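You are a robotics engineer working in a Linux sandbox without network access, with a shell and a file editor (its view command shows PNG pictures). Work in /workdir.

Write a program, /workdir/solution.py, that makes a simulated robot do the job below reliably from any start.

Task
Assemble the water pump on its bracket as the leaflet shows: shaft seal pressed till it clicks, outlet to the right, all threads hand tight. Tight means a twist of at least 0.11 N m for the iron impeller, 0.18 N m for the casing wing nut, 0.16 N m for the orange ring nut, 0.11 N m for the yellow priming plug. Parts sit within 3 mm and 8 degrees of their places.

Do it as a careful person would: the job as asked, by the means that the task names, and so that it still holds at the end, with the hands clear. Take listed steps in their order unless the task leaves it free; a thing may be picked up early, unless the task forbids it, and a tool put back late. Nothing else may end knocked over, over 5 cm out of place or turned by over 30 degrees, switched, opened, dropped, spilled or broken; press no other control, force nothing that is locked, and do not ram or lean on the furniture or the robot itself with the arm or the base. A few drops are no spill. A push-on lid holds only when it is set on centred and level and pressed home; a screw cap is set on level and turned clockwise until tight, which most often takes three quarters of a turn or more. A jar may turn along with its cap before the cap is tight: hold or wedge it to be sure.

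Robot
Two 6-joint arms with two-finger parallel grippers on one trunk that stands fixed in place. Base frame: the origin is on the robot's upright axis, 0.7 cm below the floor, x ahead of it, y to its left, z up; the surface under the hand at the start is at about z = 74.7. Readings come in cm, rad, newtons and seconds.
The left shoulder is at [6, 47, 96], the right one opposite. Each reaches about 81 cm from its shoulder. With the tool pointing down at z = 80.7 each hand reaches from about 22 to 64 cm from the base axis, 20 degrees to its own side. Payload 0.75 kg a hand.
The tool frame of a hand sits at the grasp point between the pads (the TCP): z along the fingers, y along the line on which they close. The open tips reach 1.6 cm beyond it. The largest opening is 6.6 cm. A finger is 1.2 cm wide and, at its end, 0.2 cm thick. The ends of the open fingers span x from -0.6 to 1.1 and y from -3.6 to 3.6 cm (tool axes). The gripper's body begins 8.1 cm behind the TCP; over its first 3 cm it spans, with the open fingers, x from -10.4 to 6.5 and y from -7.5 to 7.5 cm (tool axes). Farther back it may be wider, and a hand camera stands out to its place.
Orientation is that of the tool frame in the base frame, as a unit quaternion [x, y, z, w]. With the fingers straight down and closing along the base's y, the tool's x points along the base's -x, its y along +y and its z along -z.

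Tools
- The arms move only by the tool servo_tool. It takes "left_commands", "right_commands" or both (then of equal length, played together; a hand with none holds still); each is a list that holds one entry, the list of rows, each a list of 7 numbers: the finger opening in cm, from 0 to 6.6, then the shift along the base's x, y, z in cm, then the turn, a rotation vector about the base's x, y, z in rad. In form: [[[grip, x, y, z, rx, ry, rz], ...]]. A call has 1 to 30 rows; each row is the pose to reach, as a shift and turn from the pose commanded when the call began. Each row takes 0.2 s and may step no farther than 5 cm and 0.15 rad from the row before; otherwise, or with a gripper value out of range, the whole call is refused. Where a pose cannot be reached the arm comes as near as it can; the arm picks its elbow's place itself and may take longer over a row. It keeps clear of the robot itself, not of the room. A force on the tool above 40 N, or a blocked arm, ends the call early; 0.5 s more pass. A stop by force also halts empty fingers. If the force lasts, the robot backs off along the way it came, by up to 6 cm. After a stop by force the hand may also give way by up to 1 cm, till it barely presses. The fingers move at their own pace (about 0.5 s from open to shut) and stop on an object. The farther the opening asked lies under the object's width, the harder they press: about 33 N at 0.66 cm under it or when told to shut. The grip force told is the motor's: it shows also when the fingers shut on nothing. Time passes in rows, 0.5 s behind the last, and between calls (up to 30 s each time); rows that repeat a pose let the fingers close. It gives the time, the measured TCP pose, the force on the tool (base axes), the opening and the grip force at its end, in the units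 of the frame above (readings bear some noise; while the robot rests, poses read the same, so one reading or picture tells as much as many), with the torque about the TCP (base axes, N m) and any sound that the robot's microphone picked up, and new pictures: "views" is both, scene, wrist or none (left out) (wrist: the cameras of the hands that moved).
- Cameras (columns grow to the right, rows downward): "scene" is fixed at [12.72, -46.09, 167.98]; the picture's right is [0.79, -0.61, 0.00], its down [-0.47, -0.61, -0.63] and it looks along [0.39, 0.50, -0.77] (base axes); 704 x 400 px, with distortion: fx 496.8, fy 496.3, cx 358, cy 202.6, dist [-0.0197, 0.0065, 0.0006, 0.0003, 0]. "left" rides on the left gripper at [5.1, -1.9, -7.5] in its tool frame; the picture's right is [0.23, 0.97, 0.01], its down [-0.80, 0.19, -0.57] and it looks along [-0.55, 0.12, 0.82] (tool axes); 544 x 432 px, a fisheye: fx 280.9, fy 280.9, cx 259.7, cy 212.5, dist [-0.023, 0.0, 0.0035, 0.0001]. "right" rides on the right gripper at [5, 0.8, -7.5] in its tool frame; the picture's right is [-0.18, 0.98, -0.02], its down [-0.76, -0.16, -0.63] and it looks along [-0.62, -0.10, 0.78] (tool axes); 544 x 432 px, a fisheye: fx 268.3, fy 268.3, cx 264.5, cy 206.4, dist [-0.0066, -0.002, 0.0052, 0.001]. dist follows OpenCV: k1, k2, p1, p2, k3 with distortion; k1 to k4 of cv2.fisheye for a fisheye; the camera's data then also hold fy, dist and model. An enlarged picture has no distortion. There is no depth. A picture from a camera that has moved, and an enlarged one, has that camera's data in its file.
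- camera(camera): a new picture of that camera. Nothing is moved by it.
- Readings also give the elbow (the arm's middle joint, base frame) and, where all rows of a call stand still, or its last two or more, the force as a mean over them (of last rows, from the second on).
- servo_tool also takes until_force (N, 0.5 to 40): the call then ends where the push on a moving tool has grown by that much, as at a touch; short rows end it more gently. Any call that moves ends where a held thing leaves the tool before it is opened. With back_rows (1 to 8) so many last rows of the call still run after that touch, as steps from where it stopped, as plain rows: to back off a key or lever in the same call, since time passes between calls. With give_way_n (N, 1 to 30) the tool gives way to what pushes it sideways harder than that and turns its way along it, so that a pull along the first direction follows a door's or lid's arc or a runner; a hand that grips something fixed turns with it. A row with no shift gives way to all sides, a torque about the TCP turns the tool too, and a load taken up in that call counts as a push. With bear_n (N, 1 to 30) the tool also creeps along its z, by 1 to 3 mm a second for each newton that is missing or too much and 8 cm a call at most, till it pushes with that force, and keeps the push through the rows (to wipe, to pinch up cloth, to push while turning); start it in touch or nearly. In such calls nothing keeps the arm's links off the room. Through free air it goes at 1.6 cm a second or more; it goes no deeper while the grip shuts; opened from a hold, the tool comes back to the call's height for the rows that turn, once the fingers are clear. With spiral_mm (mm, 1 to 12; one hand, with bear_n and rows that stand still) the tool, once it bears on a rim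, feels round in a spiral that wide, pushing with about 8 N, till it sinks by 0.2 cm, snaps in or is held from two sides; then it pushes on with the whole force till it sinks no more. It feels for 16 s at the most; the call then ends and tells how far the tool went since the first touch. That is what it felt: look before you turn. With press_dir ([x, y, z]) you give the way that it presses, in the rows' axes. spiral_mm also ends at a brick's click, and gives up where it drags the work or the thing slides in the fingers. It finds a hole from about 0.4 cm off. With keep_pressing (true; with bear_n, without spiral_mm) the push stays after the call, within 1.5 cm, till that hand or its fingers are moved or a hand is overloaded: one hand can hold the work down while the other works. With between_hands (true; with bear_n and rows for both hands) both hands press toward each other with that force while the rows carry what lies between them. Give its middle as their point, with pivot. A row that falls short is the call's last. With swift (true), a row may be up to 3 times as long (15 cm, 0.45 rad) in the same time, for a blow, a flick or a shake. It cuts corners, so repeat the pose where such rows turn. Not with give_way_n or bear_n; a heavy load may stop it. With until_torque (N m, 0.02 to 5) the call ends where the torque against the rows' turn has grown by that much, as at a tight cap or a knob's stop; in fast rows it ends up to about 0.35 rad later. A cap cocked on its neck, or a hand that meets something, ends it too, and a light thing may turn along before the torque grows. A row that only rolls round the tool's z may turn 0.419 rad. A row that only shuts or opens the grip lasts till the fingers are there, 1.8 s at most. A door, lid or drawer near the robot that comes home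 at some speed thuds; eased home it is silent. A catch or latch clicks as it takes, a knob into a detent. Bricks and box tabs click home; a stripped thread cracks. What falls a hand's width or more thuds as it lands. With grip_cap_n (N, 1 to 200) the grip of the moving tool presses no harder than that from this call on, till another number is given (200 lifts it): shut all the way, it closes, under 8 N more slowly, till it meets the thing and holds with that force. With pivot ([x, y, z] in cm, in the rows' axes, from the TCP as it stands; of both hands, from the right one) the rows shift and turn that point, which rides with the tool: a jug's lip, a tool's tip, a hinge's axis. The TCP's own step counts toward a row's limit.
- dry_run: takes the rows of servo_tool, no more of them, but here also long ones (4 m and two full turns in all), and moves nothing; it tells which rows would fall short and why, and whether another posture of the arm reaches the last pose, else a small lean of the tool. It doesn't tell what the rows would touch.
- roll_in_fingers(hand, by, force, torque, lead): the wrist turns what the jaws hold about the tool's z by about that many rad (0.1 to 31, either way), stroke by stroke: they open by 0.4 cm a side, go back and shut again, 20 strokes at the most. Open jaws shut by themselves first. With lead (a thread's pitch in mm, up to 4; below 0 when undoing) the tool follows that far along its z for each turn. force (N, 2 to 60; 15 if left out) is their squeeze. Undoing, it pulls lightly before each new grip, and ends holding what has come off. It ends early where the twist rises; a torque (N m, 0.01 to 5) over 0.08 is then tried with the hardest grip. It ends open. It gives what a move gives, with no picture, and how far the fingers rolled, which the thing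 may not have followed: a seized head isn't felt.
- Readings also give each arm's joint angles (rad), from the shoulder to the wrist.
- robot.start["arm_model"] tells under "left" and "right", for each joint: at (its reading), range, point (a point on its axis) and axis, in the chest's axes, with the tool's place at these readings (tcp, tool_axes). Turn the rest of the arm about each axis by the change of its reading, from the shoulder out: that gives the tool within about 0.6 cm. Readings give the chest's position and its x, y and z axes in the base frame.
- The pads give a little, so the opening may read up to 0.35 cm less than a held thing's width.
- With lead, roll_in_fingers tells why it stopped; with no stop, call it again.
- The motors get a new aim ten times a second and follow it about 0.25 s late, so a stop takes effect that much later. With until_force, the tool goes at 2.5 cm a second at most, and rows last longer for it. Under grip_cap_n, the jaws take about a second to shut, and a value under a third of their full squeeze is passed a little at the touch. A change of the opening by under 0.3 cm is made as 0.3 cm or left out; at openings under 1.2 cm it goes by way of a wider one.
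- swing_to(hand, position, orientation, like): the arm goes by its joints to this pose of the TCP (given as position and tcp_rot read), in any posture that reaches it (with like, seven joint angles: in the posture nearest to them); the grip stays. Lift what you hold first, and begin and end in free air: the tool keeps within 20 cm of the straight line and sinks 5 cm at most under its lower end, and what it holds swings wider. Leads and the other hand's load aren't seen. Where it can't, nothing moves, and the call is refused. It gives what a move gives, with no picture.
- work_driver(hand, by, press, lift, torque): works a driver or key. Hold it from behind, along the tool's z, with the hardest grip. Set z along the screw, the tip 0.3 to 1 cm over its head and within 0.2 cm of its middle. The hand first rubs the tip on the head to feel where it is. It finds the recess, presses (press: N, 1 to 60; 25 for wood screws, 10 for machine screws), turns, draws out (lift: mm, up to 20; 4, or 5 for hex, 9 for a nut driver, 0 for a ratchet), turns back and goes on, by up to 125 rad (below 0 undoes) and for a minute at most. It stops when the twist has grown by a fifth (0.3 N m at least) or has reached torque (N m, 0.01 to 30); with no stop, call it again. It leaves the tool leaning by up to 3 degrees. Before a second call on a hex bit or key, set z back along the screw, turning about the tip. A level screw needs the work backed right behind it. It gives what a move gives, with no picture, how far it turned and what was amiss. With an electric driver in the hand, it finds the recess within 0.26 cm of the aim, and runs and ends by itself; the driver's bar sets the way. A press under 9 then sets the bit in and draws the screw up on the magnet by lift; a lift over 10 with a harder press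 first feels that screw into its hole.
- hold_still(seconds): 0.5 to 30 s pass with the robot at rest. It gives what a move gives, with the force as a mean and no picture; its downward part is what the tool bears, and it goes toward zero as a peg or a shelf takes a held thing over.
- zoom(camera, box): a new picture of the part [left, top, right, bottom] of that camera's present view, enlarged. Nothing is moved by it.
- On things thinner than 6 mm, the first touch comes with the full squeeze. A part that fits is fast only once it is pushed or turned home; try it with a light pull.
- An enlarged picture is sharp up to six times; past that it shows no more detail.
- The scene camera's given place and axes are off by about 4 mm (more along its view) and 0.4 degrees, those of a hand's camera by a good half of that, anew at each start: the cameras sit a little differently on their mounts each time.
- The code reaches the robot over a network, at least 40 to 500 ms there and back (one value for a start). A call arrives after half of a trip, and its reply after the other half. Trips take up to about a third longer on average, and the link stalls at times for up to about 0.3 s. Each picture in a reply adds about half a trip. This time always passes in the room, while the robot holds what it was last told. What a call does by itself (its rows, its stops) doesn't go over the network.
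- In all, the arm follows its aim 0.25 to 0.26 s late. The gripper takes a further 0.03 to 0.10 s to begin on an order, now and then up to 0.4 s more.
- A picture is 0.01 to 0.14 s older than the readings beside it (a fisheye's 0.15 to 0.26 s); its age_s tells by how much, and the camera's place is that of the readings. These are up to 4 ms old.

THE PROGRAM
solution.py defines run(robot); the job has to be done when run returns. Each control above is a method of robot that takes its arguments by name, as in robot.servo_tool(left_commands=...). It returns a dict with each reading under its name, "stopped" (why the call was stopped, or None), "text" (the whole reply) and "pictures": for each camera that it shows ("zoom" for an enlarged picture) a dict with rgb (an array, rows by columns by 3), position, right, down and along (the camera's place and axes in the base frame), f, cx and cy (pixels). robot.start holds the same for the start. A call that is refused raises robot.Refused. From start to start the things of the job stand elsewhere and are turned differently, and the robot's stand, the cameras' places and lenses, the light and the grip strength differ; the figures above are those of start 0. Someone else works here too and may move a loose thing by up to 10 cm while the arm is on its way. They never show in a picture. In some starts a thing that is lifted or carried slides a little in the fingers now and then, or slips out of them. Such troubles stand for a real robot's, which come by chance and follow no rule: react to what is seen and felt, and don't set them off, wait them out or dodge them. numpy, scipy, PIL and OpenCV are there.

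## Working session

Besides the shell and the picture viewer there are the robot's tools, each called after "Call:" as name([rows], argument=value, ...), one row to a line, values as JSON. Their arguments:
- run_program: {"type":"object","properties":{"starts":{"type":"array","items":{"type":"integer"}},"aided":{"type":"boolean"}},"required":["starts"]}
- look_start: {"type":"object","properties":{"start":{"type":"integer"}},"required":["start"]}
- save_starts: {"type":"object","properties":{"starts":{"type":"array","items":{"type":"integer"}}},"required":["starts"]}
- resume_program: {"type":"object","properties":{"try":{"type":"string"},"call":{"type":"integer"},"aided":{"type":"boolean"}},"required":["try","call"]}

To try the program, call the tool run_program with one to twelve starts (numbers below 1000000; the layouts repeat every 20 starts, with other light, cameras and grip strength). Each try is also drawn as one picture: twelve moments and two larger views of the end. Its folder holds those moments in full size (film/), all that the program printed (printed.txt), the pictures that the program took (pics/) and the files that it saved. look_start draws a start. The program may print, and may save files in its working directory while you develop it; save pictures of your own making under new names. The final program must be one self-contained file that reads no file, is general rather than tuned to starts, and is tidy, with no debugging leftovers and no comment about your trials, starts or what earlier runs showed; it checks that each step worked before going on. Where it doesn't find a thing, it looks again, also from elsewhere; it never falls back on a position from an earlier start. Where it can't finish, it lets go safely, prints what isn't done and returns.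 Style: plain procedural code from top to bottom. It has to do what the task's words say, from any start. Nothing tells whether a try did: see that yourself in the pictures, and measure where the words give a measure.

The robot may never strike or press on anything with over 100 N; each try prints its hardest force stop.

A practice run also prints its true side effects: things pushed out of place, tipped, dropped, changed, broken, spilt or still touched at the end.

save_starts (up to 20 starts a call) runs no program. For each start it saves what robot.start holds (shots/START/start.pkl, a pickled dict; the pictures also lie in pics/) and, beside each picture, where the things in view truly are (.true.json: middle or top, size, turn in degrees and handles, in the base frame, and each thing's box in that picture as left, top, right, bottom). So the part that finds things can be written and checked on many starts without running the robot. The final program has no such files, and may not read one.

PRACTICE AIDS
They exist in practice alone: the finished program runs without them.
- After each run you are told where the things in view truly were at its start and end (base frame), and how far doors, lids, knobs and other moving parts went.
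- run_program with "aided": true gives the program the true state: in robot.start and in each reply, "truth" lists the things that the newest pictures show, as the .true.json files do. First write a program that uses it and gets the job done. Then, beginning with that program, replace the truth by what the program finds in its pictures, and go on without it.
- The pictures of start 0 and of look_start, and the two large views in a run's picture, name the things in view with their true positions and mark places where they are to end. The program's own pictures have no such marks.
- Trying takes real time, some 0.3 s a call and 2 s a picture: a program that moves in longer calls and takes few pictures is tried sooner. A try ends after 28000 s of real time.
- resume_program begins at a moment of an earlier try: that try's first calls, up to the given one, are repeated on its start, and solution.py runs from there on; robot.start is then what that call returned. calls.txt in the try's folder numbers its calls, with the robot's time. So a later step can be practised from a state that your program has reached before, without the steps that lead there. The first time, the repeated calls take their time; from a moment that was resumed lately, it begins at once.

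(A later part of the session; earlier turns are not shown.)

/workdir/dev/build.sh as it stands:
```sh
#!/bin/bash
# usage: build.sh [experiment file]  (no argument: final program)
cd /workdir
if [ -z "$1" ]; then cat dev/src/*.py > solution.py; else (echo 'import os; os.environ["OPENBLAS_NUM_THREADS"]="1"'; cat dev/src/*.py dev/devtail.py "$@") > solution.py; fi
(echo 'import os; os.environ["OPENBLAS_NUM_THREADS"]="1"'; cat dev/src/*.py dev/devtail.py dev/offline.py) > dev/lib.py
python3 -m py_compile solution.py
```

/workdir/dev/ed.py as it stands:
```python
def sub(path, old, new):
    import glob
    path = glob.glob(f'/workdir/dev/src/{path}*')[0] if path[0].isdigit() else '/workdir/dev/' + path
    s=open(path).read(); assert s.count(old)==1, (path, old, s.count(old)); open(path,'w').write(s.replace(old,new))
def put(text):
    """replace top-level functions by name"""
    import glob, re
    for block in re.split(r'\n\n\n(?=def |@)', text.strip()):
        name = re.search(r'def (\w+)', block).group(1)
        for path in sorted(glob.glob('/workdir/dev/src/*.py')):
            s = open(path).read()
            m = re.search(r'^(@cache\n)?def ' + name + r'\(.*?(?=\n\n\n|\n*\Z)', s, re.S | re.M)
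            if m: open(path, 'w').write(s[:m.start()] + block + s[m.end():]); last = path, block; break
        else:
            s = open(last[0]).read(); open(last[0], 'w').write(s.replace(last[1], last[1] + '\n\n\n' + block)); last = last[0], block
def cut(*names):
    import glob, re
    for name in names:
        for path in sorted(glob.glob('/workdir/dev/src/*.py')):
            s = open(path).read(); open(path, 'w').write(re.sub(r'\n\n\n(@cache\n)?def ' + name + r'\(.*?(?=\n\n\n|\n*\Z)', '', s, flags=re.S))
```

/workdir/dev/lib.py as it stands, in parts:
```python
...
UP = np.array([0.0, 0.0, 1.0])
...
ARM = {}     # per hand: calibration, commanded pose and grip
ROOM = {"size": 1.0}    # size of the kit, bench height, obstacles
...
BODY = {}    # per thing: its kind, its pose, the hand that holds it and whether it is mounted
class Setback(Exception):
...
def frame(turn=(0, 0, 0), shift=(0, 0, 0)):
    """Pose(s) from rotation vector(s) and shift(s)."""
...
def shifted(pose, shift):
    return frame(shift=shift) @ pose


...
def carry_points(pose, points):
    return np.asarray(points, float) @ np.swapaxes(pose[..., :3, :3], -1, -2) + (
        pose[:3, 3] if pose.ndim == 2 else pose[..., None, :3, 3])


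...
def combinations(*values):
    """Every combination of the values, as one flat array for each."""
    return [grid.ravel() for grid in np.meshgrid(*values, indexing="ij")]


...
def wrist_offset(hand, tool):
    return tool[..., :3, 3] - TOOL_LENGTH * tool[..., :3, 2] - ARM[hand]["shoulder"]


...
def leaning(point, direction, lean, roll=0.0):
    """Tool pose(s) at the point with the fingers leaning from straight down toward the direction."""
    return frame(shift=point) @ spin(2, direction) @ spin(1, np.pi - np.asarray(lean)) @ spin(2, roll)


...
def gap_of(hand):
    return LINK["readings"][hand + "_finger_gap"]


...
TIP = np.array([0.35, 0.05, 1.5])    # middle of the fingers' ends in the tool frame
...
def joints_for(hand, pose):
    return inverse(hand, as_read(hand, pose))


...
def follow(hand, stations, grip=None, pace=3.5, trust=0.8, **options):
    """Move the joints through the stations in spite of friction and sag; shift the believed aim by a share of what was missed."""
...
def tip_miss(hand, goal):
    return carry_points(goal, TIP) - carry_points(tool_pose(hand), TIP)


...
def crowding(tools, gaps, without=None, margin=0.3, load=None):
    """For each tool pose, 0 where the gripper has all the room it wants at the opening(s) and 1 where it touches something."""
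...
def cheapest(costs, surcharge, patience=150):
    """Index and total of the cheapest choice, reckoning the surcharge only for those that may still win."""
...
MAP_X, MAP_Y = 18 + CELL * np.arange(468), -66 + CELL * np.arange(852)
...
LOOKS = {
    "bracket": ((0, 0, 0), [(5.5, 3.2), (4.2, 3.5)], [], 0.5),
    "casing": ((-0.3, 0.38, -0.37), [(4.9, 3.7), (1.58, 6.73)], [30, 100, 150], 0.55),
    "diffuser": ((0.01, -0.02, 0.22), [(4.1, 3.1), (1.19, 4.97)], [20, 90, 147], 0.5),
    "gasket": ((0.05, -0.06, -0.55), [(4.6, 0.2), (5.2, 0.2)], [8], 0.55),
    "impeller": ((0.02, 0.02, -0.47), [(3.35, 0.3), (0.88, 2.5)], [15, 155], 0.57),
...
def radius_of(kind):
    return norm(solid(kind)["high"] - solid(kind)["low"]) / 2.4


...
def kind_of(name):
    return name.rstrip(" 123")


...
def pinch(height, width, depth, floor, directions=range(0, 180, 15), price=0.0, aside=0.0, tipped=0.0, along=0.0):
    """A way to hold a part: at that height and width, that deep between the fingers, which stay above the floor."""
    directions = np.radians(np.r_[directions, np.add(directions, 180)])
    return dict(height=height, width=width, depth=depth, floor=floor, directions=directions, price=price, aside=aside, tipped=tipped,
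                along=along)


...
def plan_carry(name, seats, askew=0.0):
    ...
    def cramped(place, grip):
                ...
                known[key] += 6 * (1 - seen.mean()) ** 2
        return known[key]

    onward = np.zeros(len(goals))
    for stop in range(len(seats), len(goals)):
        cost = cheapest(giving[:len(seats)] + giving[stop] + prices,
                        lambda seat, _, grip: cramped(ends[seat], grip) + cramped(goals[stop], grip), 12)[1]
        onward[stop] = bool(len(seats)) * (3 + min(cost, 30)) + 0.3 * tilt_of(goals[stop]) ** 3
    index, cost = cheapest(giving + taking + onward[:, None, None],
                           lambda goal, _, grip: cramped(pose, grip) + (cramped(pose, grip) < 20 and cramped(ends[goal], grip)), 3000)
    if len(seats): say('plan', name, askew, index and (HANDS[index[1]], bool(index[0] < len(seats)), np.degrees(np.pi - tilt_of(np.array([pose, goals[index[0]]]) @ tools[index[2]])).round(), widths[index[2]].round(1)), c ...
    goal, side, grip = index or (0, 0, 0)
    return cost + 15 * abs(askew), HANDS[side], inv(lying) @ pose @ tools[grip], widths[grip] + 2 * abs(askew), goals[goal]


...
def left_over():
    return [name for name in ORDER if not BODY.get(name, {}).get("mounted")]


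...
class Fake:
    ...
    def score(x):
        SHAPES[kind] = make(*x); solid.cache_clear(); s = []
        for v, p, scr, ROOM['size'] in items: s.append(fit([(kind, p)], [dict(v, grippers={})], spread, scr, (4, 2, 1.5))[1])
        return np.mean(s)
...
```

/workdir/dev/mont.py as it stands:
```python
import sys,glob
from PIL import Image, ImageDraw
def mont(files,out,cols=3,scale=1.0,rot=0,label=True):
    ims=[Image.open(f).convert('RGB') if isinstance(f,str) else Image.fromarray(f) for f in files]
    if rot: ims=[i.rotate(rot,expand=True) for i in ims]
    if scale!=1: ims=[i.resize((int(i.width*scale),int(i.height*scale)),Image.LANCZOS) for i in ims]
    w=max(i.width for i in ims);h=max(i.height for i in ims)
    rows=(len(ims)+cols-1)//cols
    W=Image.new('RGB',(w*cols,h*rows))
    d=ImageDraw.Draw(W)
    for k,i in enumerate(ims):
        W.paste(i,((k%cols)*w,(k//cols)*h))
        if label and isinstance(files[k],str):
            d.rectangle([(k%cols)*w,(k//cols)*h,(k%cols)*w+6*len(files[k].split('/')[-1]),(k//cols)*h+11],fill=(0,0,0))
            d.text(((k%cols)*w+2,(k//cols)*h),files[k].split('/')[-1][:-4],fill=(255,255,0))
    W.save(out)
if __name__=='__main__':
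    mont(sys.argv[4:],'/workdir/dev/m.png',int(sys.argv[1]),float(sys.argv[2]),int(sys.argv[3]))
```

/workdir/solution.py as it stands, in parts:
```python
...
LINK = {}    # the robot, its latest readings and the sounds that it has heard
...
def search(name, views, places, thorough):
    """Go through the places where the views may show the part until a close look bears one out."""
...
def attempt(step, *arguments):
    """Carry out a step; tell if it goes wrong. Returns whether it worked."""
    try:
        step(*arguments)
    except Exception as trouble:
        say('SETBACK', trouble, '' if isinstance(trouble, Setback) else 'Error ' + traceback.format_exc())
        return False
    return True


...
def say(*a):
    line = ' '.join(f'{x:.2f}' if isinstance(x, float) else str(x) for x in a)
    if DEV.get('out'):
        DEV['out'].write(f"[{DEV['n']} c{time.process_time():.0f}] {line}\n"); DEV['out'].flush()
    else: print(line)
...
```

```bash
cd /workdir/dev
cat > p1.py <<'E'
from ed import *
sub('60', '''        say('SETBACK', trouble, '' if isinstance(trouble, Setback) else 'Error ' + traceback.format_exc())
''', '''        say('SETBACK', trouble, '' if isinstance(trouble, Setback) else 'Error ' + traceback.format_exc())
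        print(f"Setback at {LINK['readings']['t']:.0f} s: {trouble}")
''')
E
python3 p1.py
cat > strip.py <<'E'
"""src/*.py without the lines that only serve development"""
import ast, builtins, glob, re, sys
lines = ''.join(open(p).read() for p in sorted(glob.glob('/workdir/dev/src/*.py'))).split('\n')
text = '\n'.join(l for l in lines if not re.search(r'\b(say|show|dump)\(|^\s*before = tip_miss', l))
tree = ast.parse(text)
stored = {n.id for n in ast.walk(tree) if isinstance(n, ast.Name) and isinstance(n.ctx, ast.Store)}
stored |= {n.name for n in ast.walk(tree) if isinstance(n, (ast.FunctionDef, ast.ClassDef, ast.ExceptHandler))}
stored |= {n.arg for n in ast.walk(tree) if isinstance(n, ast.arg)} | {n.asname or n.name for n in ast.walk(tree) if isinstance(n, ast.alias)}
loaded = {n.id for n in ast.walk(tree) if isinstance(n, ast.Name) and isinstance(n.ctx, ast.Load)}
print('undefined', loaded - stored - set(dir(builtins)), 'unused', stored - loaded - {'_', 'run', None}, file=sys.stderr)
for f in tree.body:
    if isinstance(f, ast.FunctionDef):
        s = {n.id for n in ast.walk(f) if isinstance(n, ast.Name) and isinstance(n.ctx, ast.Store)} | {n.arg for n in ast.walk(f) if isinstance(n, ast.arg)}
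        l = {n.id for n in ast.walk(f) if isinstance(n, ast.Name) and isinstance(n.ctx, ast.Load)}
        if s - l - {'_'}: print(f.name, 'unused', s - l - {'_'}, file=sys.stderr)
sys.stdout.write(text)
E
sed -i 's|then cat dev/src/\*.py > solution.py;|then python3 dev/strip.py > solution.py;|' build.sh
grep -nE '\b(say|show|dump)\(|^\s*before = tip_miss' src/*.py | cut -c1-130; ./build.sh; wc ../solution.py; awk 'length>130{print FILENAME": "FNR": "length": "$0}' ../solution.py | cut -c1-200
```

```text
src/20_motion.py:32:        if reply["stopped"] or tail(reply): say('!!', tail(reply))
src/38_search.py:26:        say(hand, 'reg', twist_between(own, BODY["bracket"]["pose"]) * [57, 57, 57, 10, 10, 10], np.array(grow
src/38_search.py:47:        say('inspect', name, found[:3, 3] - UP * ROOM['bench'], 'tilt', np.degrees(tilt_of(found)), likeness);
src/40_plan.py:150:    if len(seats): say('plan', name, askew, index and (HANDS[index[1]], bool(index[0] < len(seats)), np.degrees
src/45_handle.py:34:    if not on_pump or likeness < -0.1: say('sight', name, twist_between(old, same_turn(kind, pose, old)) * [57
src/45_handle.py:35:    show('sight', view, [(kind, pose)], standing(name))
src/45_handle.py:85:        say('overshot', tip_miss(hand, goal) * 10)
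src/45_handle.py:87:    say('at grip', tip_miss(hand, goal) * 10, LINK['readings'][hand + '_contact_force'][2])
src/45_handle.py:89:    say('gap', gap_of(hand), width, LINK['readings'][hand + '_gripper_force'])
src/45_handle.py:94:        say('way out', shift)
src/45_handle.py:120:    change = twist_between(body['held'], inv(tool) @ found) * [57, 57, 57, 10, 10, 10]; show('watch', view, [
src/45_handle.py:121:    if seat is None or likeness < -0.25 or play_left > 0.45: say('watch', change.round(1), likeness, play_lef
src/45_handle.py:128:    say('watch', change.round(1), likeness, 'sway', ((seen - seat)[:3, 3] * 10).round(1), 'off', (twist_betwe
src/45_handle.py:133:        say('washer', (BODY["washer"]["pose"] - seats_of('washer')[0])[:3, 3] * 10)
src/45_handle.py:181:        say('aligned', (tip_miss(hand, tool_for(height)) * 10).round(1))
src/45_handle.py:185:                before = tip_miss(hand, goal)
src/45_handle.py:187:                say('wiggle', above, before * 10, tip_miss(hand, goal) * 10, LINK['readings'][hand + '_contac
src/45_handle.py:190:                say('down', (tip_miss(hand, tool_for(lowest)) * 10).round(1), LINK['readings'][hand + '_conta
src/45_handle.py:210:        say('gasket', height, tip_miss(hand, goal) * 10, near_truth(dict(BODY['gasket'], pose=seat)))
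src/45_handle.py:230:        say('press', force, LINK['heard'], LINK['readings'][hand + '_position'], LINK['readings'][hand + '_co
src/45_handle.py:256:    say('nudge', hand, off * 10, cost, tip_miss(hand, goal) * 10)
src/50_screw.py:46:        say('REGRIP off', twist_between(tool_pose(hand), goal) * [57, 57, 57, 10, 10, 10])
src/50_screw.py:48:    before = tip_miss(hand, goal)
src/50_screw.py:51:    say('regrip', before * 10, tip_miss(hand, goal) * 10, gap_of(hand), width)
src/50_screw.py:55:        say('REGRIP failed', gap_of(hand), width, tip_miss(hand, goal) * 10)
src/50_screw.py:68:    say('twist', hand, round(np.degrees(angle)), 'lean', round(np.degrees(np.pi - tilt_of(way[0]))), 'err', (tw
src/50_screw.py:83:    say('strokes', np.degrees(lengths.max(2).max(1)), 'least', np.degrees((lengths - idle_turns(kind)).max(2).m
src/50_screw.py:106:        say('TORQUE', twists[-1] - np.median(twists[:12]), firm, 'height', body['pose'][2, 3] - axis[2], 'tilt
src/60_job.py:75:    say('SEATED', name, (twist_between(seat, body['pose']) * [57, 57, 0, 10, 10, 10]).round(1), near_truth(body))
src/60_job.py:205:        say('SETBACK', trouble, '' if isinstance(trouble, Setback) else 'Error ' + traceback.format_exc())
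src/60_job.py:223:        dump(f'{name} {step.__name__}')
  2139  14191 112050 ../solution.py
../solution.py: 565: 133:     """Go down to the goal in short steps, slower while off centre, or until the tool bears on something. Returns the height left."""
../solution.py: 697: 132:     tools = np.array([leaning(point, direction, lean) @ frame(shift=-ARM[hand]["mount"][:3, 3] - distance * ray) for hand in hands])
../solution.py: 850: 132:     shifts = np.column_stack(combinations(*[np.linspace(-far, far, 2 * round(far / step) + 1) * (far > step / 2) for far in reach]))
../solution.py: 968: 135:         return dict(offsets=own[:6], mount=nudged(ARM[hand]["seen mount"], own[6:12]), base=nudged(shoulder, own[12:]) @ inv(shoulder))
../solution.py: 1146: 133:     return [np.array([MAP_X[i], MAP_Y[j], ROOM["bench"] + feet[np.argmax([score[i, j] for score in scores])] + shape["high"][2] / 2])
../solution.py: 1363: 134:     """Look for the parts, all over or around a point: first as they mostly lie, then lying any way. Returns whether all are found."""
../solution.py: 1399: 133:     return dict(height=height, width=width, depth=depth, floor=floor, directions=directions, price=price, aside=aside, tipped=tipped,
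../solution.py: 1409: 132:     "neck ring": [*[pinch(0.32, 0.64, 0.22, 0.06, aside=side) for side in (1.92, -1.92)], pinch(0.32, 4.4, 0.22, 0.06, price=25.0)],
../solution.py: 1442: 137:         spot = TIP + np.c_[to_corner * np.sign(lean), np.full(len(lean), way["aside"] * size), too_low - to_corner * sine - way["depth"]]
../solution.py: 1486: 131:     tilts = [0, *[0.55, -0.55] * bool(tilt > 0.8)] * (kind != "plug") + [1.7, -1.7] * bool(tilt > (2.3 if kind == "plug" else 1.9))
../solution.py: 1537: 134:                            lambda goal, _, grip: cramped(pose, grip) + (cramped(pose, grip) < 20 and cramped(ends[goal], grip)), 3000)
../solution.py: 1706: 132:         if tool[2, 2] > -0.25 or norm(wrist_offset(hand, tool)) > 60 or crowding(shifted(tool, 1.2 * UP), gap_of(hand), name) > 1.2:
../solution.py: 1830: 135:     tips = np.linspace(*carry_points(ends, [TIP])[:, 0], 20) + np.outer(np.interp(range(20), [0, 2, 14, 19], [0.4, 0.9, 0.9, 0.7]), UP)
../solution.py: 1831: 147:     if norm(tip_miss(hand, goal)) > 1.5 or follow(hand, joints_for(hand, shifted(way, tips - carry_points(way, [TIP])[:, 0])), opening, trust=0.6):
../solution.py: 1881: 136:         press = 0.15 if len(twists) > 1 or was_down or body["hand"] else 0.45    # until its thread has caught, a part can be lifted off
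../solution.py: 2057: 133:         small = [other for other in left_over() if other in BODY and radius_of(kind_of(other)) < 2]    # it may pass for one of theseundefined set() unused set()
```

```bash
cd /workdir/dev; cat > p1.py <<'E'
from ed import *
sub('20', '''"""Go down to the goal in short steps, slower while off centre, or until the tool bears on something. Returns the height left."""''',
 '''"""Go down in short steps, slower while off centre, to the goal or onto something. Returns the height left."""''')
sub('20', '''    tools = np.array([leaning(point, direction, lean) @ frame(shift=-ARM[hand]["mount"][:3, 3] - distance * ray) for hand in hands])''',
'''    tools = np.array([leaning(point, direction, lean) @ frame(shift=-ARM[hand]["mount"][:3, 3] - distance * ray)
                      for hand in hands])''')
sub('25', '''    shifts = np.column_stack(combinations(*[np.linspace(-far, far, 2 * round(far / step) + 1) * (far > step / 2) for far in reach]))
    shifts = shifts.astype(np.float32)
''', '''    axes = [np.linspace(-far, far, 2 * round(far / step) + 1) * (far > step / 2) for far in reach]
    shifts = np.column_stack(combinations(*axes)).astype(np.float32)
''')
sub('30', '''own[6:12]), base=''', '''own[6:12]),
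                    base=''')
sub('35', '''    return [np.array([MAP_X[i], MAP_Y[j], ROOM["bench"] + feet[np.argmax([score[i, j] for score in scores])] + shape["high"][2] / 2])
''', '''    middles = ROOM["bench"] + feet + shape["high"][2] / 2
    return [np.array([MAP_X[i], MAP_Y[j], middles[np.argmax([score[i, j] for score in scores])]])
''')
sub('38', '''"""Look for the parts, all over or around a point: first as they mostly lie, then lying any way. Returns whether all are found."""''',
'''"""Look for the parts, all over or around a point: as they mostly lie, then any way. Returns whether all are found."""''')
sub('40', '''directions=directions, price=price, aside=aside, tipped=tipped,
                along=along)''', '''directions=directions, price=price,
                aside=aside, tipped=tipped, along=along)''')
sub('40', '''for side in (1.92, -1.92)], pinch(0.32, 4.4''', '''for side in (1.92, -1.92)],
                  pinch(0.32, 4.4''')
sub('40', '''way["aside"] * size), too_low - to_corner''', '''way["aside"] * size),
                           too_low - to_corner''')
sub('40', '''    tilts = [0, *[0.55, -0.55] * bool(tilt > 0.8)] * (kind != "plug") + [1.7, -1.7] * bool(tilt > (2.3 if kind == "plug" else 1.9))
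''', '''    tilts = [] if kind == "plug" else [0, 0.55, -0.55] if tilt > 0.8 else [0]
    if tilt > (2.3 if kind == "plug" else 1.9):
        tilts += [1.7, -1.7]
''')
sub('40', '''    index, cost = cheapest(giving + taking + onward[:, None, None],
                           lambda goal, _, grip: cramped(pose, grip) + (cramped(pose, grip) < 20 and cramped(ends[goal], grip)), 3000)
''', '''    index, cost = cheapest(giving + taking + onward[:, None, None], lambda goal, _, grip: (
        cramped(pose, grip) + (cramped(ends[goal], grip) if cramped(pose, grip) < 20 else 0)), 3000)
''')
sub('45', '''        if tool[2, 2] > -0.25 or norm(wrist_offset(hand, tool)) > 60 or crowding(shifted(tool, 1.2 * UP), gap_of(hand), name) > 1.2:
''', '''        if (tool[2, 2] > -0.25 or norm(wrist_offset(hand, tool)) > 60
                or crowding(shifted(tool, 1.2 * UP), gap_of(hand), name) > 1.2):
''')
sub('50', '''    tips = np.linspace(*carry_points(ends, [TIP])[:, 0], 20) + np.outer(np.interp(range(20), [0, 2, 14, 19], [0.4, 0.9, 0.9, 0.7]), UP)
    if norm(tip_miss(hand, goal)) > 1.5 or follow(hand, joints_for(hand, shifted(way, tips - carry_points(way, [TIP])[:, 0])), opening, trust=0.6):
''', '''    arch = np.outer(np.interp(range(20), [0, 2, 14, 19], [0.4, 0.9, 0.9, 0.7]), UP)
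    way = shifted(way, np.linspace(*carry_points(ends, [TIP])[:, 0], 20) + arch - carry_points(way, [TIP])[:, 0])
    if norm(tip_miss(hand, goal)) > 1.5 or follow(hand, joints_for(hand, way), opening, trust=0.6):
''')
sub('50', '''    # until its thread has caught, a part can be lifted off''', '''    # harder until the thread has caught''')
sub('60', '''        small = [other for other in left_over() if other in BODY and radius_of(kind_of(other)) < 2]    # it may pass for one of these
''', '''        # it may have been taken for another small part
        small = [other for other in left_over() if other in BODY and radius_of(kind_of(other)) < 2]
''')
E
python3 p1.py; ./build.sh; cp ../solution.py final_candidate.py; ./b e10; python3 -c "
from lib import *
print({k:round(radius_of(k),2) for k in LOOKS})"; df -h /workdir | tail -1
```

```text
{'bracket': np.float64(9.38), 'casing': np.float64(8.57), 'diffuser': np.float64(5.3), 'gasket': np.float64(6.15), 'impeller': np.float64(4.09), 'ring nut': np.float64(3.16), 'neck ring': np.float64(2.65), 'hose tail': np.float64(2.95), 'valve': np.float64(2.52), 'washer': np.float64(1.3), 'seal': np.float64(1.55), 'plug': np.float64(1.78), 'shim': np.float64(1.32), 'wing nut': np.float64(1.46)}
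/dev/vda        252G   17G   65G  20% /undefined set() unused set()
```

Call:
run_program(starts=[281,283,286,288,290,291,293,295,297,298], aided=true)

```text
start 281: the program ran to its end; ended at 3305 s after 1913 calls; force stops 0; side effects: none; picture: runs/035_start281/film.png
truly, at the start (base frame, cm): brass shim middle [49.8, -7.7, 74.9], turned -104.0 degrees; cream diffuser middle [63.1, 4.4, 76.3], turned 68.0 degrees; red neck ring middle [37.5, 43.7, 74.1]; large casing gasket middle [57.9, -12.2, 75.7], turned -92.0 degrees; blue pump casing middle [40.6, 30.1, 77.2], turned -32.0 degrees; check valve middle [70.8, -23.0, 74.9], turned 115.0 degrees; grey hose tail middle [61.9, 46.5, 76.0], turned -78.0 degrees; green plug washer middle [44.4, -13.3, 74.9], turned -91.0 degrees; shaft seal middle [37.4, -25.1, 74.4], turned 33.0 degrees; iron impeller middle [33.3, 15.8, 75.1], turned 90.0 degrees; casing wing nut middle [31.6, 3.4, 74.6], turned -93.0 degrees; casing wing nut middle [53.9, 1.0, 75.1], turned -48.0 degrees; casing wing nut middle [54.4, -27.1, 74.6], turned -163.0 degrees; orange ring nut middle [64.9, 27.5, 74.9], turned 127.0 degrees; yellow priming plug middle [34.4, -17.1, 74.9], turned -62.0 degrees; yellow tee spanner middle [46.2, -31.2, 79.2], turned -6.0 degrees
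truly, at the end (base frame, cm): brass shim middle [50.3, 8.1, 78.3], turned -2.0 degrees; cream diffuser middle [50.4, 8.1, 79.6], turned 33.0 degrees; red neck ring middle [50.3, 8.2, 80.6]; large casing gasket middle [50.3, 8.1, 77.2], turned -61.0 degrees; blue pump casing middle [50.2, 6.8, 80.7], turned -96.0 degrees; check valve middle [70.8, -23.0, 74.9], turned 115.0 degrees; grey hose tail middle [61.9, 46.5, 76.0], turned -78.0 degrees; green plug washer middle [49.8, 1.9, 81.8], turned -127.0 degrees; iron impeller middle [50.4, 8.1, 79.7], turned -41.0 degrees; casing wing nut middle [45.1, 5.8, 82.4], turned -92.0 degrees; casing wing nut middle [55.0, 4.7, 82.4], turned 28.0 degrees; casing wing nut middle [51.0, 13.9, 82.4], turned 3.0 degrees; orange ring nut middle [64.9, 27.5, 74.9], turned 127.0 degrees; yellow priming plug middle [28.9, -4.6, 74.7], turned 133.0 degrees; dowel sleeve middle [32.0, -44.5, 74.6], turned -64.0 degrees; dowel sleeve middle [38.3, -51.5, 74.6], turned -81.0 degrees
Setback at 635 s: the impeller does not come up
Setback at 929 s: the gasket does not come up
Setback at 2688 s: the plug is not where it was
Not mounted: plug, valve, hose tail, ring nut
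real 3441 cpu 275 pics 301 mem 350

start 283: the program ran to its end; ended at 3116 s after 1728 calls; force stops 0; side effects: none; picture: runs/035_start283/film.png
truly, at the start (base frame, cm): brass shim middle [50.2, -34.7, 76.4], turned -83.0 degrees; cream diffuser middle [32.6, -11.2, 77.0], turned 100.0 degrees; red neck ring middle [49.2, 22.3, 74.9]; large casing gasket middle [59.1, -38.6, 76.5], turned -98.0 degrees; blue pump casing middle [61.3, -8.3, 77.9], turned -173.0 degrees; check valve middle [66.8, -52.6, 75.7], turned -120.0 degrees; grey hose tail middle [43.2, 3.7, 76.8], turned 143.0 degrees; green plug washer middle [43.5, -38.8, 75.7], turned -85.0 degrees; shaft seal middle [47.9, -52.1, 75.2], turned -72.0 degrees; iron impeller middle [40.5, 24.0, 75.9], turned 146.0 degrees; casing wing nut middle [40.7, -43.8, 76.3], turned -129.0 degrees; casing wing nut middle [37.2, -27.6, 75.3], turned -55.0 degrees; casing wing nut middle [47.0, -45.9, 76.3], turned -112.0 degrees; orange ring nut middle [56.6, 10.5, 75.6], turned -104.0 degrees; yellow priming plug middle [41.9, -55.3, 75.7], turned -121.0 degrees; yellow tee spanner middle [50.0, -58.6, 80.2], turned -2.0 degrees
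truly, at the end (base frame, cm): brass shim middle [51.5, -19.1, 79.0], turned -56.0 degrees; large casing gasket middle [51.5, -19.1, 77.9], turned -54.0 degrees; blue pump casing middle [51.4, -20.3, 81.3], turned -93.0 degrees; check valve middle [51.5, -19.0, 85.0], turned -92.0 degrees; grey hose tail middle [51.5, -19.1, 87.0], turned 111.0 degrees; green plug washer middle [51.1, -25.3, 82.4], turned -75.0 degrees; shaft seal middle [51.5, -19.1, 78.4], turned 46.0 degrees; casing wing nut middle [56.3, -22.1, 83.0], turned 128.0 degrees; casing wing nut middle [51.7, -13.5, 83.0], turned 34.0 degrees; casing wing nut middle [46.5, -21.7, 83.0], turned -113.0 degrees; orange ring nut middle [51.5, -19.1, 84.6], turned 0.0 degrees; yellow priming plug middle [51.2, -25.3, 82.9], turned 52.0 degrees; yellow tee spanner middle [50.0, -58.6, 80.2], turned -2.0 degrees; rubber grommet middle [44.2, 39.3, 76.5], turned -126.0 degrees; rubber grommet middle [47.3, 47.5, 76.6], turned -92.0 degrees; rubber intake sleeve middle [40.4, -60.8, 76.0], turned -84.0 degrees
Setback at 1175 s: the wing nut 1 is not where it was
The pump is assembled.
real 3777 cpu 189 pics 280 mem 393

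start 286: the program ran to its end; ended at 3527 s after 2075 calls; force stops 0; side effects: none; picture: runs/035_start286/film.png
truly, at the start (base frame, cm): brass shim middle [43.6, -25.9, 74.1], turned -117.0 degrees; cream diffuser middle [28.1, -22.1, 75.6], turned -128.0 degrees; red neck ring middle [52.9, 39.4, 73.3]; large casing gasket middle [58.1, -26.9, 75.0], turned -95.0 degrees; blue pump casing middle [61.9, 9.1, 76.4], turned -90.0 degrees; check valve middle [40.5, -13.3, 74.2], turned 159.0 degrees; grey hose tail middle [60.4, 23.3, 75.3], turned -160.0 degrees; green plug washer middle [47.8, -29.4, 74.5], turned -88.0 degrees; shaft seal middle [63.7, -49.2, 73.6], turned 136.0 degrees; iron impeller middle [66.9, 30.5, 74.4], turned 26.0 degrees; casing wing nut middle [48.2, 9.2, 73.8], turned 54.0 degrees; casing wing nut middle [53.0, -12.7, 74.4], turned 13.0 degrees; casing wing nut middle [36.9, -36.8, 73.8], turned 95.0 degrees; orange ring nut middle [28.9, -0.2, 74.1], turned -87.0 degrees; yellow priming plug middle [34.4, -30.7, 74.2], turned 132.0 degrees; yellow tee spanner middle [47.0, -46.0, 78.2], turned -4.0 degrees
truly, at the end (base frame, cm): brass shim middle [49.8, -6.6, 77.6], turned -157.0 degrees; red neck ring middle [49.8, -6.4, 79.9]; large casing gasket middle [49.8, -6.6, 76.5], turned -66.0 degrees; blue pump casing middle [49.7, -7.8, 80.0], turned -94.0 degrees; check valve middle [49.9, -6.6, 83.9], turned -159.0 degrees; grey hose tail middle [49.9, -6.6, 86.0], turned 119.0 degrees; green plug washer middle [49.3, -12.9, 81.1], turned 122.0 degrees; shaft seal middle [49.8, -6.6, 76.9], turned 161.0 degrees; iron impeller middle [49.8, -6.6, 79.0], turned -167.0 degrees; casing wing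 nut middle [50.2, -0.7, 81.8], turned -69.0 degrees; casing wing nut middle [44.6, -9.1, 81.8], turned 13.0 degrees; casing wing nut middle [54.7, -9.8, 81.8], turned 97.0 degrees; orange ring nut middle [49.8, -6.5, 83.5], turned -77.0 degrees; yellow priming plug middle [49.3, -12.9, 81.7], turned -57.0 degrees; yellow tee spanner middle [47.0, -46.0, 78.2], turned -4.0 degrees; rubber intake sleeve middle [38.5, -50.0, 74.4], turned -119.0 degrees
Setback at 2843 s: the washer has shifted
Setback at 2942 s: the washer has shifted
The pump is assembled.
real 4435 cpu 206 pics 310 mem 416

start 288: the program ran to its end; ended at 3418 s after 2273 calls; force stops 1, the hardest at 40 N; side effects: none; picture: runs/035_start288/film.png
truly, at the start (base frame, cm): brass shim middle [43.8, -16.6, 75.4], turned -111.0 degrees; cream diffuser middle [50.5, 16.1, 76.9], turned 54.0 degrees; red neck ring middle [66.6, 30.6, 74.6]; large casing gasket middle [60.1, -20.3, 76.3], turned -97.0 degrees; blue pump casing middle [65.3, 14.5, 77.7], turned -95.0 degrees; check valve middle [43.0, -22.3, 76.4], turned 57.0 degrees; grey hose tail middle [56.1, 39.9, 76.6], turned 9.0 degrees; green plug washer middle [49.3, -19.4, 76.2], turned -104.0 degrees; shaft seal middle [72.7, -25.9, 74.9], turned -62.0 degrees; iron impeller middle [38.9, 27.6, 75.6], turned 34.0 degrees; casing wing nut middle [61.3, -6.3, 75.1], turned 179.0 degrees; casing wing nut middle [40.6, -0.5, 75.1], turned 9.0 degrees; casing wing nut middle [29.4, -3.6, 75.1], turned 46.0 degrees; orange ring nut middle [33.1, 15.8, 75.4], turned 145.0 degrees; yellow priming plug middle [41.1, -9.7, 75.4], turned -27.0 degrees
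truly, at the end (base frame, cm): cream diffuser middle [52.4, -0.6, 80.2], turned 124.0 degrees; red neck ring middle [52.4, -0.5, 81.2]; large casing gasket middle [52.4, -0.5, 77.8], turned -119.0 degrees; blue pump casing middle [52.2, -1.9, 81.3], turned -96.0 degrees; grey hose tail middle [52.4, -0.7, 87.2], turned 19.0 degrees; iron impeller middle [52.4, -0.6, 80.3], turned 28.0 degrees; casing wing nut middle [47.1, -2.9, 83.1], turned 45.0 degrees; casing wing nut middle [53.0, 5.2, 83.1], turned 123.0 degrees; casing wing nut middle [57.1, -4.0, 83.1], turned -9.0 degrees; orange ring nut middle [52.4, -0.6, 84.7], turned -106.0 degrees; yellow priming plug middle [51.6, -7.0, 82.9], turned 97.0 degrees; rubber intake sleeve middle [33.5, -44.6, 75.6], turned -40.0 degrees; dowel sleeve middle [37.2, -48.0, 75.2], turned -88.0 degrees; yellow tee spanner middle [48.1, -39.8, 79.7], turned -6.0 degrees; dowel sleeve middle [34.5, -59.2, 75.2], turned -66.0 degrees; finned cylinder head middle [44.6, -55.0, 75.7], turned -65.0 degrees
Setback at 454 s: the impeller is not where it was
Setback at 1111 s: the casing does not sit in its place
The pump is assembled.
real 4805 cpu 176 pics 327 mem 370

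start 290: the program ran to its end; ended at 3582 s after 2365 calls; force stops 2, the hardest at 40 N; side effects: none; picture: runs/035_start290/film.png
truly, at the start (base frame, cm): brass shim middle [47.3, -22.2, 74.6], turned -110.0 degrees; cream diffuser middle [36.8, 6.5, 76.0], turned 136.0 degrees; red neck ring middle [34.6, 40.6, 73.8]; large casing gasket middle [59.3, -25.4, 75.4], turned -95.0 degrees; blue pump casing middle [57.3, 9.4, 76.8], turned -118.0 degrees; check valve middle [59.9, -43.8, 74.6], turned -44.0 degrees; grey hose tail middle [56.1, 42.0, 75.7], turned 59.0 degrees; green plug washer middle [46.2, -26.4, 74.6], turned -107.0 degrees; shaft seal middle [75.1, -38.0, 74.1], turned -33.0 degrees; iron impeller middle [31.4, 21.4, 74.8], turned 78.0 degrees; casing wing nut middle [64.8, -12.8, 74.3], turned -68.0 degrees; casing wing nut middle [41.0, -14.4, 74.3], turned -125.0 degrees; casing wing nut middle [36.2, -14.6, 74.3], turned 65.0 degrees; orange ring nut middle [49.9, 34.0, 74.6], turned -35.0 degrees; yellow priming plug middle [55.8, -14.4, 74.6], turned 3.0 degrees; yellow tee spanner middle [51.4, -45.3, 78.9], turned -1.0 degrees
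truly, at the end (base frame, cm): brass shim middle [52.0, -5.8, 77.9], turned -61.0 degrees; cream diffuser middle [52.0, -5.8, 79.1], turned 121.0 degrees; red neck ring middle [52.2, -5.8, 80.2]; large casing gasket middle [52.0, -5.8, 76.9], turned -22.0 degrees; blue pump casing middle [52.0, -7.0, 80.3], turned -91.0 degrees; grey hose tail middle [52.1, -5.8, 86.0], turned 73.0 degrees; green plug washer middle [51.9, -12.0, 81.3], turned -109.0 degrees; iron impeller middle [52.0, -5.8, 79.3], turned 156.0 degrees; casing wing nut middle [47.2, -8.5, 81.9], turned -52.0 degrees; casing wing nut middle [52.1, -0.2, 81.9], turned 91.0 degrees; casing wing nut middle [56.9, -8.7, 81.9], turned 44.0 degrees; orange ring nut middle [52.0, -5.8, 83.6], turned 112.0 degrees; yellow priming plug middle [51.9, -12.0, 81.8], turned -84.0 degrees; rubber intake sleeve middle [35.9, -53.1, 74.9], turned -122.0 degrees; yellow tee spanner middle [51.4, -45.3, 78.9], turned -1.0 degrees; dowel sleeve middle [39.0, -56.3, 74.3], turned -113.0 degrees
Setback at 1134 s: the fingers have missed the gasket
The pump is assembled.
real 4611 cpu 269 pics 364 mem 411

start 291: the program ran to its end; ended at 3643 s after 2070 calls; force stops 1, the hardest at 40 N; side effects: none; picture: runs/035_start291/film.png
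truly, at the start (base frame, cm): brass shim middle [47.6, -8.9, 76.4], turned -95.0 degrees; cream diffuser middle [30.1, 5.3, 77.1], turned 118.0 degrees; red neck ring middle [47.7, 52.4, 74.9]; large casing gasket middle [56.4, -11.7, 76.5], turned -90.0 degrees; blue pump casing middle [57.1, 24.0, 78.0], turned -121.0 degrees; check valve middle [70.2, 40.3, 75.7], turned 137.0 degrees; grey hose tail middle [32.2, 29.7, 76.8], turned 177.0 degrees; green plug washer middle [41.9, -9.6, 75.7], turned -96.0 degrees; shaft seal middle [57.5, -22.0, 76.1], turned 106.0 degrees; iron impeller middle [54.0, 2.9, 76.9], turned -71.0 degrees; casing wing nut middle [39.8, 24.5, 75.4], turned -51.0 degrees; casing wing nut middle [43.5, -17.4, 76.3], turned -1.0 degrees; casing wing nut middle [29.9, -20.2, 75.4], turned 124.0 degrees; orange ring nut middle [29.7, 39.7, 75.7], turned -125.0 degrees; yellow priming plug middle [54.7, 10.4, 76.3], turned -179.0 degrees; yellow tee spanner middle [48.7, -31.9, 79.8], turned 1.0 degrees
truly, at the end (base frame, cm): brass shim middle [48.1, 7.6, 79.2], turned -164.0 degrees; large casing gasket middle [48.1, 7.6, 78.1], turned -25.0 degrees; blue pump casing middle [48.1, 6.3, 81.7], turned -89.0 degrees; check valve middle [48.1, 7.5, 85.6], turned 91.0 degrees; grey hose tail middle [48.1, 7.5, 87.7], turned 72.0 degrees; green plug washer middle [48.1, 1.1, 82.8], turned -140.0 degrees; shaft seal middle [48.1, 7.6, 78.5], turned 137.0 degrees; iron impeller middle [48.1, 7.6, 80.7], turned 67.0 degrees; casing wing nut middle [53.2, 4.7, 83.4], turned -153.0 degrees; casing wing nut middle [43.0, 4.6, 83.4], turned 124.0 degrees; casing wing nut middle [48.0, 13.5, 83.4], turned -127.0 degrees; orange ring nut middle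 [48.1, 7.6, 85.1], turned -60.0 degrees; yellow priming plug middle [48.1, 1.1, 83.3], turned 151.0 degrees; dowel sleeve middle [33.8, -46.5, 75.3], turned -61.0 degrees; dowel sleeve middle [35.5, -53.7, 75.3], turned -46.0 degrees; rubber intake sleeve middle [34.8, -34.4, 75.8], turned -130.0 degrees
Setback at 670 s: the impeller does not come up
Setback at 1045 s: the gasket does not come up
The pump is assembled.
real 4748 cpu 227 pics 325 mem 391

start 293: the program ran to its end; ended at 3980 s after 2309 calls; force stops 0; side effects: none; picture: runs/035_start293/film.png
truly, at the start (base frame, cm): brass shim middle [48.3, -25.8, 74.3], turned -87.0 degrees; cream diffuser middle [42.6, 19.3, 75.7], turned -59.0 degrees; red neck ring middle [50.0, 1.4, 73.5]; large casing gasket middle [62.4, -30.1, 75.1], turned -90.0 degrees; blue pump casing middle [66.6, 3.0, 76.6], turned -109.0 degrees; check valve middle [40.7, -45.9, 74.3], turned -66.0 degrees; grey hose tail middle [49.4, 26.2, 75.4], turned -143.0 degrees; green plug washer middle [47.9, -30.1, 74.3], turned -104.0 degrees; shaft seal middle [70.3, -45.4, 73.8], turned 125.0 degrees; iron impeller middle [40.8, 5.5, 74.5], turned 19.0 degrees; casing wing nut middle [47.1, -37.4, 74.9], turned 25.0 degrees; casing wing nut middle [31.9, -20.8, 74.0], turned -28.0 degrees; casing wing nut middle [39.5, -28.5, 74.0], turned -133.0 degrees; orange ring nut middle [75.6, 30.8, 74.3], turned -170.0 degrees; yellow priming plug middle [42.7, -19.4, 74.3], turned -158.0 degrees; yellow tee spanner middle [51.6, -49.4, 78.7], turned -6.0 degrees
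truly, at the end (base frame, cm): cream diffuser middle [55.4, -10.0, 79.0], turned -94.0 degrees; red neck ring middle [55.4, -10.0, 80.1]; large casing gasket middle [55.4, -10.0, 76.6], turned -49.0 degrees; blue pump casing middle [55.2, -11.3, 80.2], turned -96.0 degrees; grey hose tail middle [55.3, -10.1, 86.1], turned 133.0 degrees; iron impeller middle [55.4, -10.1, 79.2], turned 178.0 degrees; casing wing nut middle [50.1, -12.5, 81.9], turned -136.0 degrees; casing wing nut middle [55.9, -4.3, 81.9], turned 39.0 degrees; casing wing nut middle [60.1, -13.4, 81.9], turned -76.0 degrees; orange ring nut middle [55.3, -10.1, 83.6], turned -93.0 degrees; yellow priming plug middle [54.7, -16.4, 81.8], turned -71.0 degrees; rubber intake sleeve middle [38.5, -55.2, 74.5], turned -77.0 degrees; yellow tee spanner middle [51.6, -49.4, 78.7], turned -6.0 degrees; dowel sleeve middle [34.8, -60.0, 74.0], turned -144.0 degrees; dowel sleeve middle [38.1, -65.4, 74.0], turned -52.0 degrees; rubber grommet middle [52.1, 50.7, 75.0], turned -80.0 degrees
Setback at 527 s: the impeller is not where it was
The pump is assembled.
real 5146 cpu 183 pics 337 mem 400

start 295: the program ran to its end; ended at 3528 s after 2106 calls; force stops 1, the hardest at 68 N; side effects: none; picture: runs/035_start295/film.png
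truly, at the start (base frame, cm): brass shim middle [52.0, -13.6, 76.4], turned -104.0 degrees; cream diffuser middle [42.4, 19.1, 77.0], turned -127.0 degrees; red neck ring middle [53.9, 48.4, 74.9]; large casing gasket middle [62.0, -15.9, 76.5], turned -100.0 degrees; blue pump casing middle [62.4, 22.1, 77.9], turned -6.0 degrees; check valve middle [48.0, -3.3, 76.0], turned 28.0 degrees; grey hose tail middle [75.3, 34.4, 76.8], turned 178.0 degrees; green plug washer middle [45.5, -17.1, 75.7], turned -95.0 degrees; shaft seal middle [55.9, -29.2, 75.2], turned -84.0 degrees; iron impeller middle [49.2, 31.6, 75.9], turned -58.0 degrees; casing wing nut middle [29.7, -10.9, 75.4], turned -80.0 degrees; casing wing nut middle [34.6, -10.7, 75.4], turned 25.0 degrees; casing wing nut middle [30.8, -17.7, 75.4], turned -171.0 degrees; orange ring nut middle [37.5, 3.3, 75.6], turned -61.0 degrees; yellow priming plug middle [47.6, -12.8, 76.6], turned 90.0 degrees; yellow tee spanner middle [50.5, -35.0, 80.3], turned -6.0 degrees
truly, at the end (base frame, cm): brass shim middle [54.5, 4.3, 79.0], turned -168.0 degrees; cream diffuser middle [54.5, 4.3, 80.2], turned -27.0 degrees; red neck ring middle [54.4, 4.3, 81.2]; large casing gasket middle [54.4, 4.3, 77.9], turned -25.0 degrees; blue pump casing middle [54.3, 3.1, 81.3], turned -96.0 degrees; check valve middle [54.5, 4.3, 85.0], turned 66.0 degrees; grey hose tail middle [54.5, 4.3, 87.0], turned 170.0 degrees; iron impeller middle [54.5, 4.3, 80.4], turned 137.0 degrees; casing wing nut middle [49.3, 2.0, 83.0], turned 115.0 degrees; casing wing nut middle [59.0, 1.0, 83.0], turned 180.0 degrees; orange ring nut middle [54.4, 4.3, 84.6], turned -175.0 degrees; yellow priming plug middle [53.8, -1.8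, 82.9], turned 134.0 degrees; dowel sleeve middle [38.1, -42.9, 75.5], turned -106.0 degrees; rubber intake sleeve middle [39.4, -38.1, 75.9], turned -49.0 degrees; dowel sleeve middle [39.3, -57.1, 75.5], turned -123.0 degrees; yellow tee spanner middle [50.5, -35.0, 80.3], turned -6.0 degrees
The pump is assembled.
real 4715 cpu 186 pics 298 mem 408

start 297: the program ran to its end; ended at 2951 s after 1944 calls; force stops 1, the hardest at 40 N; side effects: none; picture: runs/035_start297/film.png
truly, at the start (base frame, cm): brass shim middle [46.1, -17.5, 75.6], turned -93.0 degrees; cream diffuser middle [32.9, 5.2, 77.0], turned 131.0 degrees; red neck ring middle [43.0, 42.8, 74.9]; large casing gasket middle [59.4, -23.1, 76.5], turned -96.0 degrees; blue pump casing middle [61.7, 20.6, 77.9], turned 21.0 degrees; check valve middle [60.9, -40.7, 75.7], turned -3.0 degrees; grey hose tail middle [73.1, 31.3, 76.7], turned -5.0 degrees; green plug washer middle [43.6, -21.7, 75.6], turned -95.0 degrees; shaft seal middle [71.9, -40.2, 75.2], turned -166.0 degrees; iron impeller middle [58.3, 36.9, 75.9], turned 167.0 degrees; casing wing nut middle [65.0, -8.5, 75.3], turned -16.0 degrees; casing wing nut middle [36.8, -4.5, 75.3], turned 128.0 degrees; casing wing nut middle [41.1, -7.1, 75.3], turned 70.0 degrees; orange ring nut middle [47.5, 22.1, 75.6], turned 177.0 degrees; yellow priming plug middle [63.0, 0.7, 75.7], turned -115.0 degrees
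truly, at the end (base frame, cm): large casing gasket middle [52.5, -2.8, 77.9], turned -135.0 degrees; blue pump casing middle [52.2, -3.9, 81.3], turned -96.0 degrees; check valve middle [52.3, -2.8, 85.0], turned 65.0 degrees; grey hose tail middle [52.3, -2.8, 87.0], turned -26.0 degrees; green plug washer middle [51.7, -8.7, 82.4], turned -57.0 degrees; casing wing nut middle [53.1, 2.9, 83.0], turned 177.0 degrees; casing wing nut middle [57.0, -6.1, 83.0], turned 8.0 degrees; casing wing nut middle [47.3, -5.0, 83.0], turned -112.0 degrees; orange ring nut middle [52.4, -2.7, 84.6], turned 54.0 degrees; yellow priming plug middle [65.2, 0.1, 75.5], turned -36.0 degrees; yellow tee spanner middle [48.0, -42.0, 79.9], turned -6.0 degrees; dowel sleeve middle [37.3, -50.5, 75.4], turned -100.0 degrees; dowel sleeve middle [35.5, -54.5, 75.4], turned -132.0 degrees; rubber intake sleeve middle [41.4, -46.0, 75.9], turned -134.0 degrees; finned cylinder head middle [45.6, -55.8, 75.8], turned -51.0 degrees; black cylinder barrel middle [55.5, -50.7, 78.1], turned -58.0 degrees
Setback at 788 s: the diffuser is not where it was
Setback at 2348 s: something bars the way to the plug
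Setback at 2416 s: the fingers have missed the plug
Setback at 2523 s: no grip reaches the plug
Setback at 2550 s: no grip reaches the plug
Setback at 2577 s: no grip reaches the plug
Setback at 2604 s: no grip reaches the plug
skipped plug
The pump is assembled.
real 4211 cpu 244 pics 312 mem 346

start 298: the program ran to its end; ended at 2953 s after 1934 calls; force stops 0; side effects: none; picture: runs/035_start298/film.png
truly, at the start (base frame, cm): brass shim middle [41.1, -22.7, 74.6], turned -121.0 degrees; cream diffuser middle [64.3, 6.4, 76.1], turned 162.0 degrees; red neck ring middle [60.9, -12.6, 73.9]; large casing gasket middle [55.3, -29.2, 75.5], turned -105.0 degrees; blue pump casing middle [51.5, 5.2, 77.0], turned -110.0 degrees; check valve middle [61.5, -48.8, 74.7], turned 129.0 degrees; grey hose tail middle [67.3, 25.9, 75.8], turned -172.0 degrees; green plug washer middle [44.7, -32.7, 74.7], turned -104.0 degrees; shaft seal middle [38.8, -37.5, 74.7], turned 64.0 degrees; iron impeller middle [38.6, 6.1, 74.9], turned -34.0 degrees; casing wing nut middle [35.7, -26.2, 75.3], turned 21.0 degrees; casing wing nut middle [34.8, -4.3, 74.4], turned 64.0 degrees; casing wing nut middle [33.7, -12.0, 74.4], turned 25.0 degrees; orange ring nut middle [43.1, 25.3, 74.6], turned 66.0 degrees; yellow priming plug middle [40.0, -8.5, 74.7], turned 128.0 degrees; yellow tee spanner middle [40.9, -47.0, 78.7], turned -13.0 degrees
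truly, at the end (base frame, cm): brass shim middle [49.8, -8.5, 78.1], turned -44.0 degrees; cream diffuser middle [49.8, -8.5, 79.4], turned 167.0 degrees; red neck ring middle [49.8, -8.4, 80.4]; large casing gasket middle [49.9, -8.5, 77.0], turned -84.0 degrees; blue pump casing middle [49.5, -9.7, 80.5], turned -103.0 degrees; check valve middle [49.8, -8.5, 84.3], turned -140.0 degrees; grey hose tail middle [49.8, -8.5, 86.4], turned -153.0 degrees; green plug washer middle [48.3, -14.6, 81.6], turned -159.0 degrees; iron impeller middle [49.9, -8.5, 79.5], turned -32.0 degrees; casing wing nut middle [51.2, -2.9, 82.2], turned -64.0 degrees; casing wing nut middle [44.3, -10.2, 82.2], turned -161.0 degrees; casing wing nut middle [54.1, -12.4, 82.3], turned -149.0 degrees; orange ring nut middle [49.8, -8.5, 83.9], turned -177.0 degrees; yellow priming plug middle [48.3, -14.7, 82.1], turned -20.0 degrees; yellow tee spanner middle [40.9, -47.0, 78.7], turned -13.0 degrees; rubber intake sleeve middle [34.4, -45.5, 75.0], turned -99.0 degrees
Setback at 393 s: the seal is not where it was
Setback at 495 s: the right arm has not got to its goal: stopped in row 9 (right hand): the held thing left the tool; the commanded pose is now the measured one
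The pump is assembled.
real 4152 cpu 198 pics 305 mem 419
```

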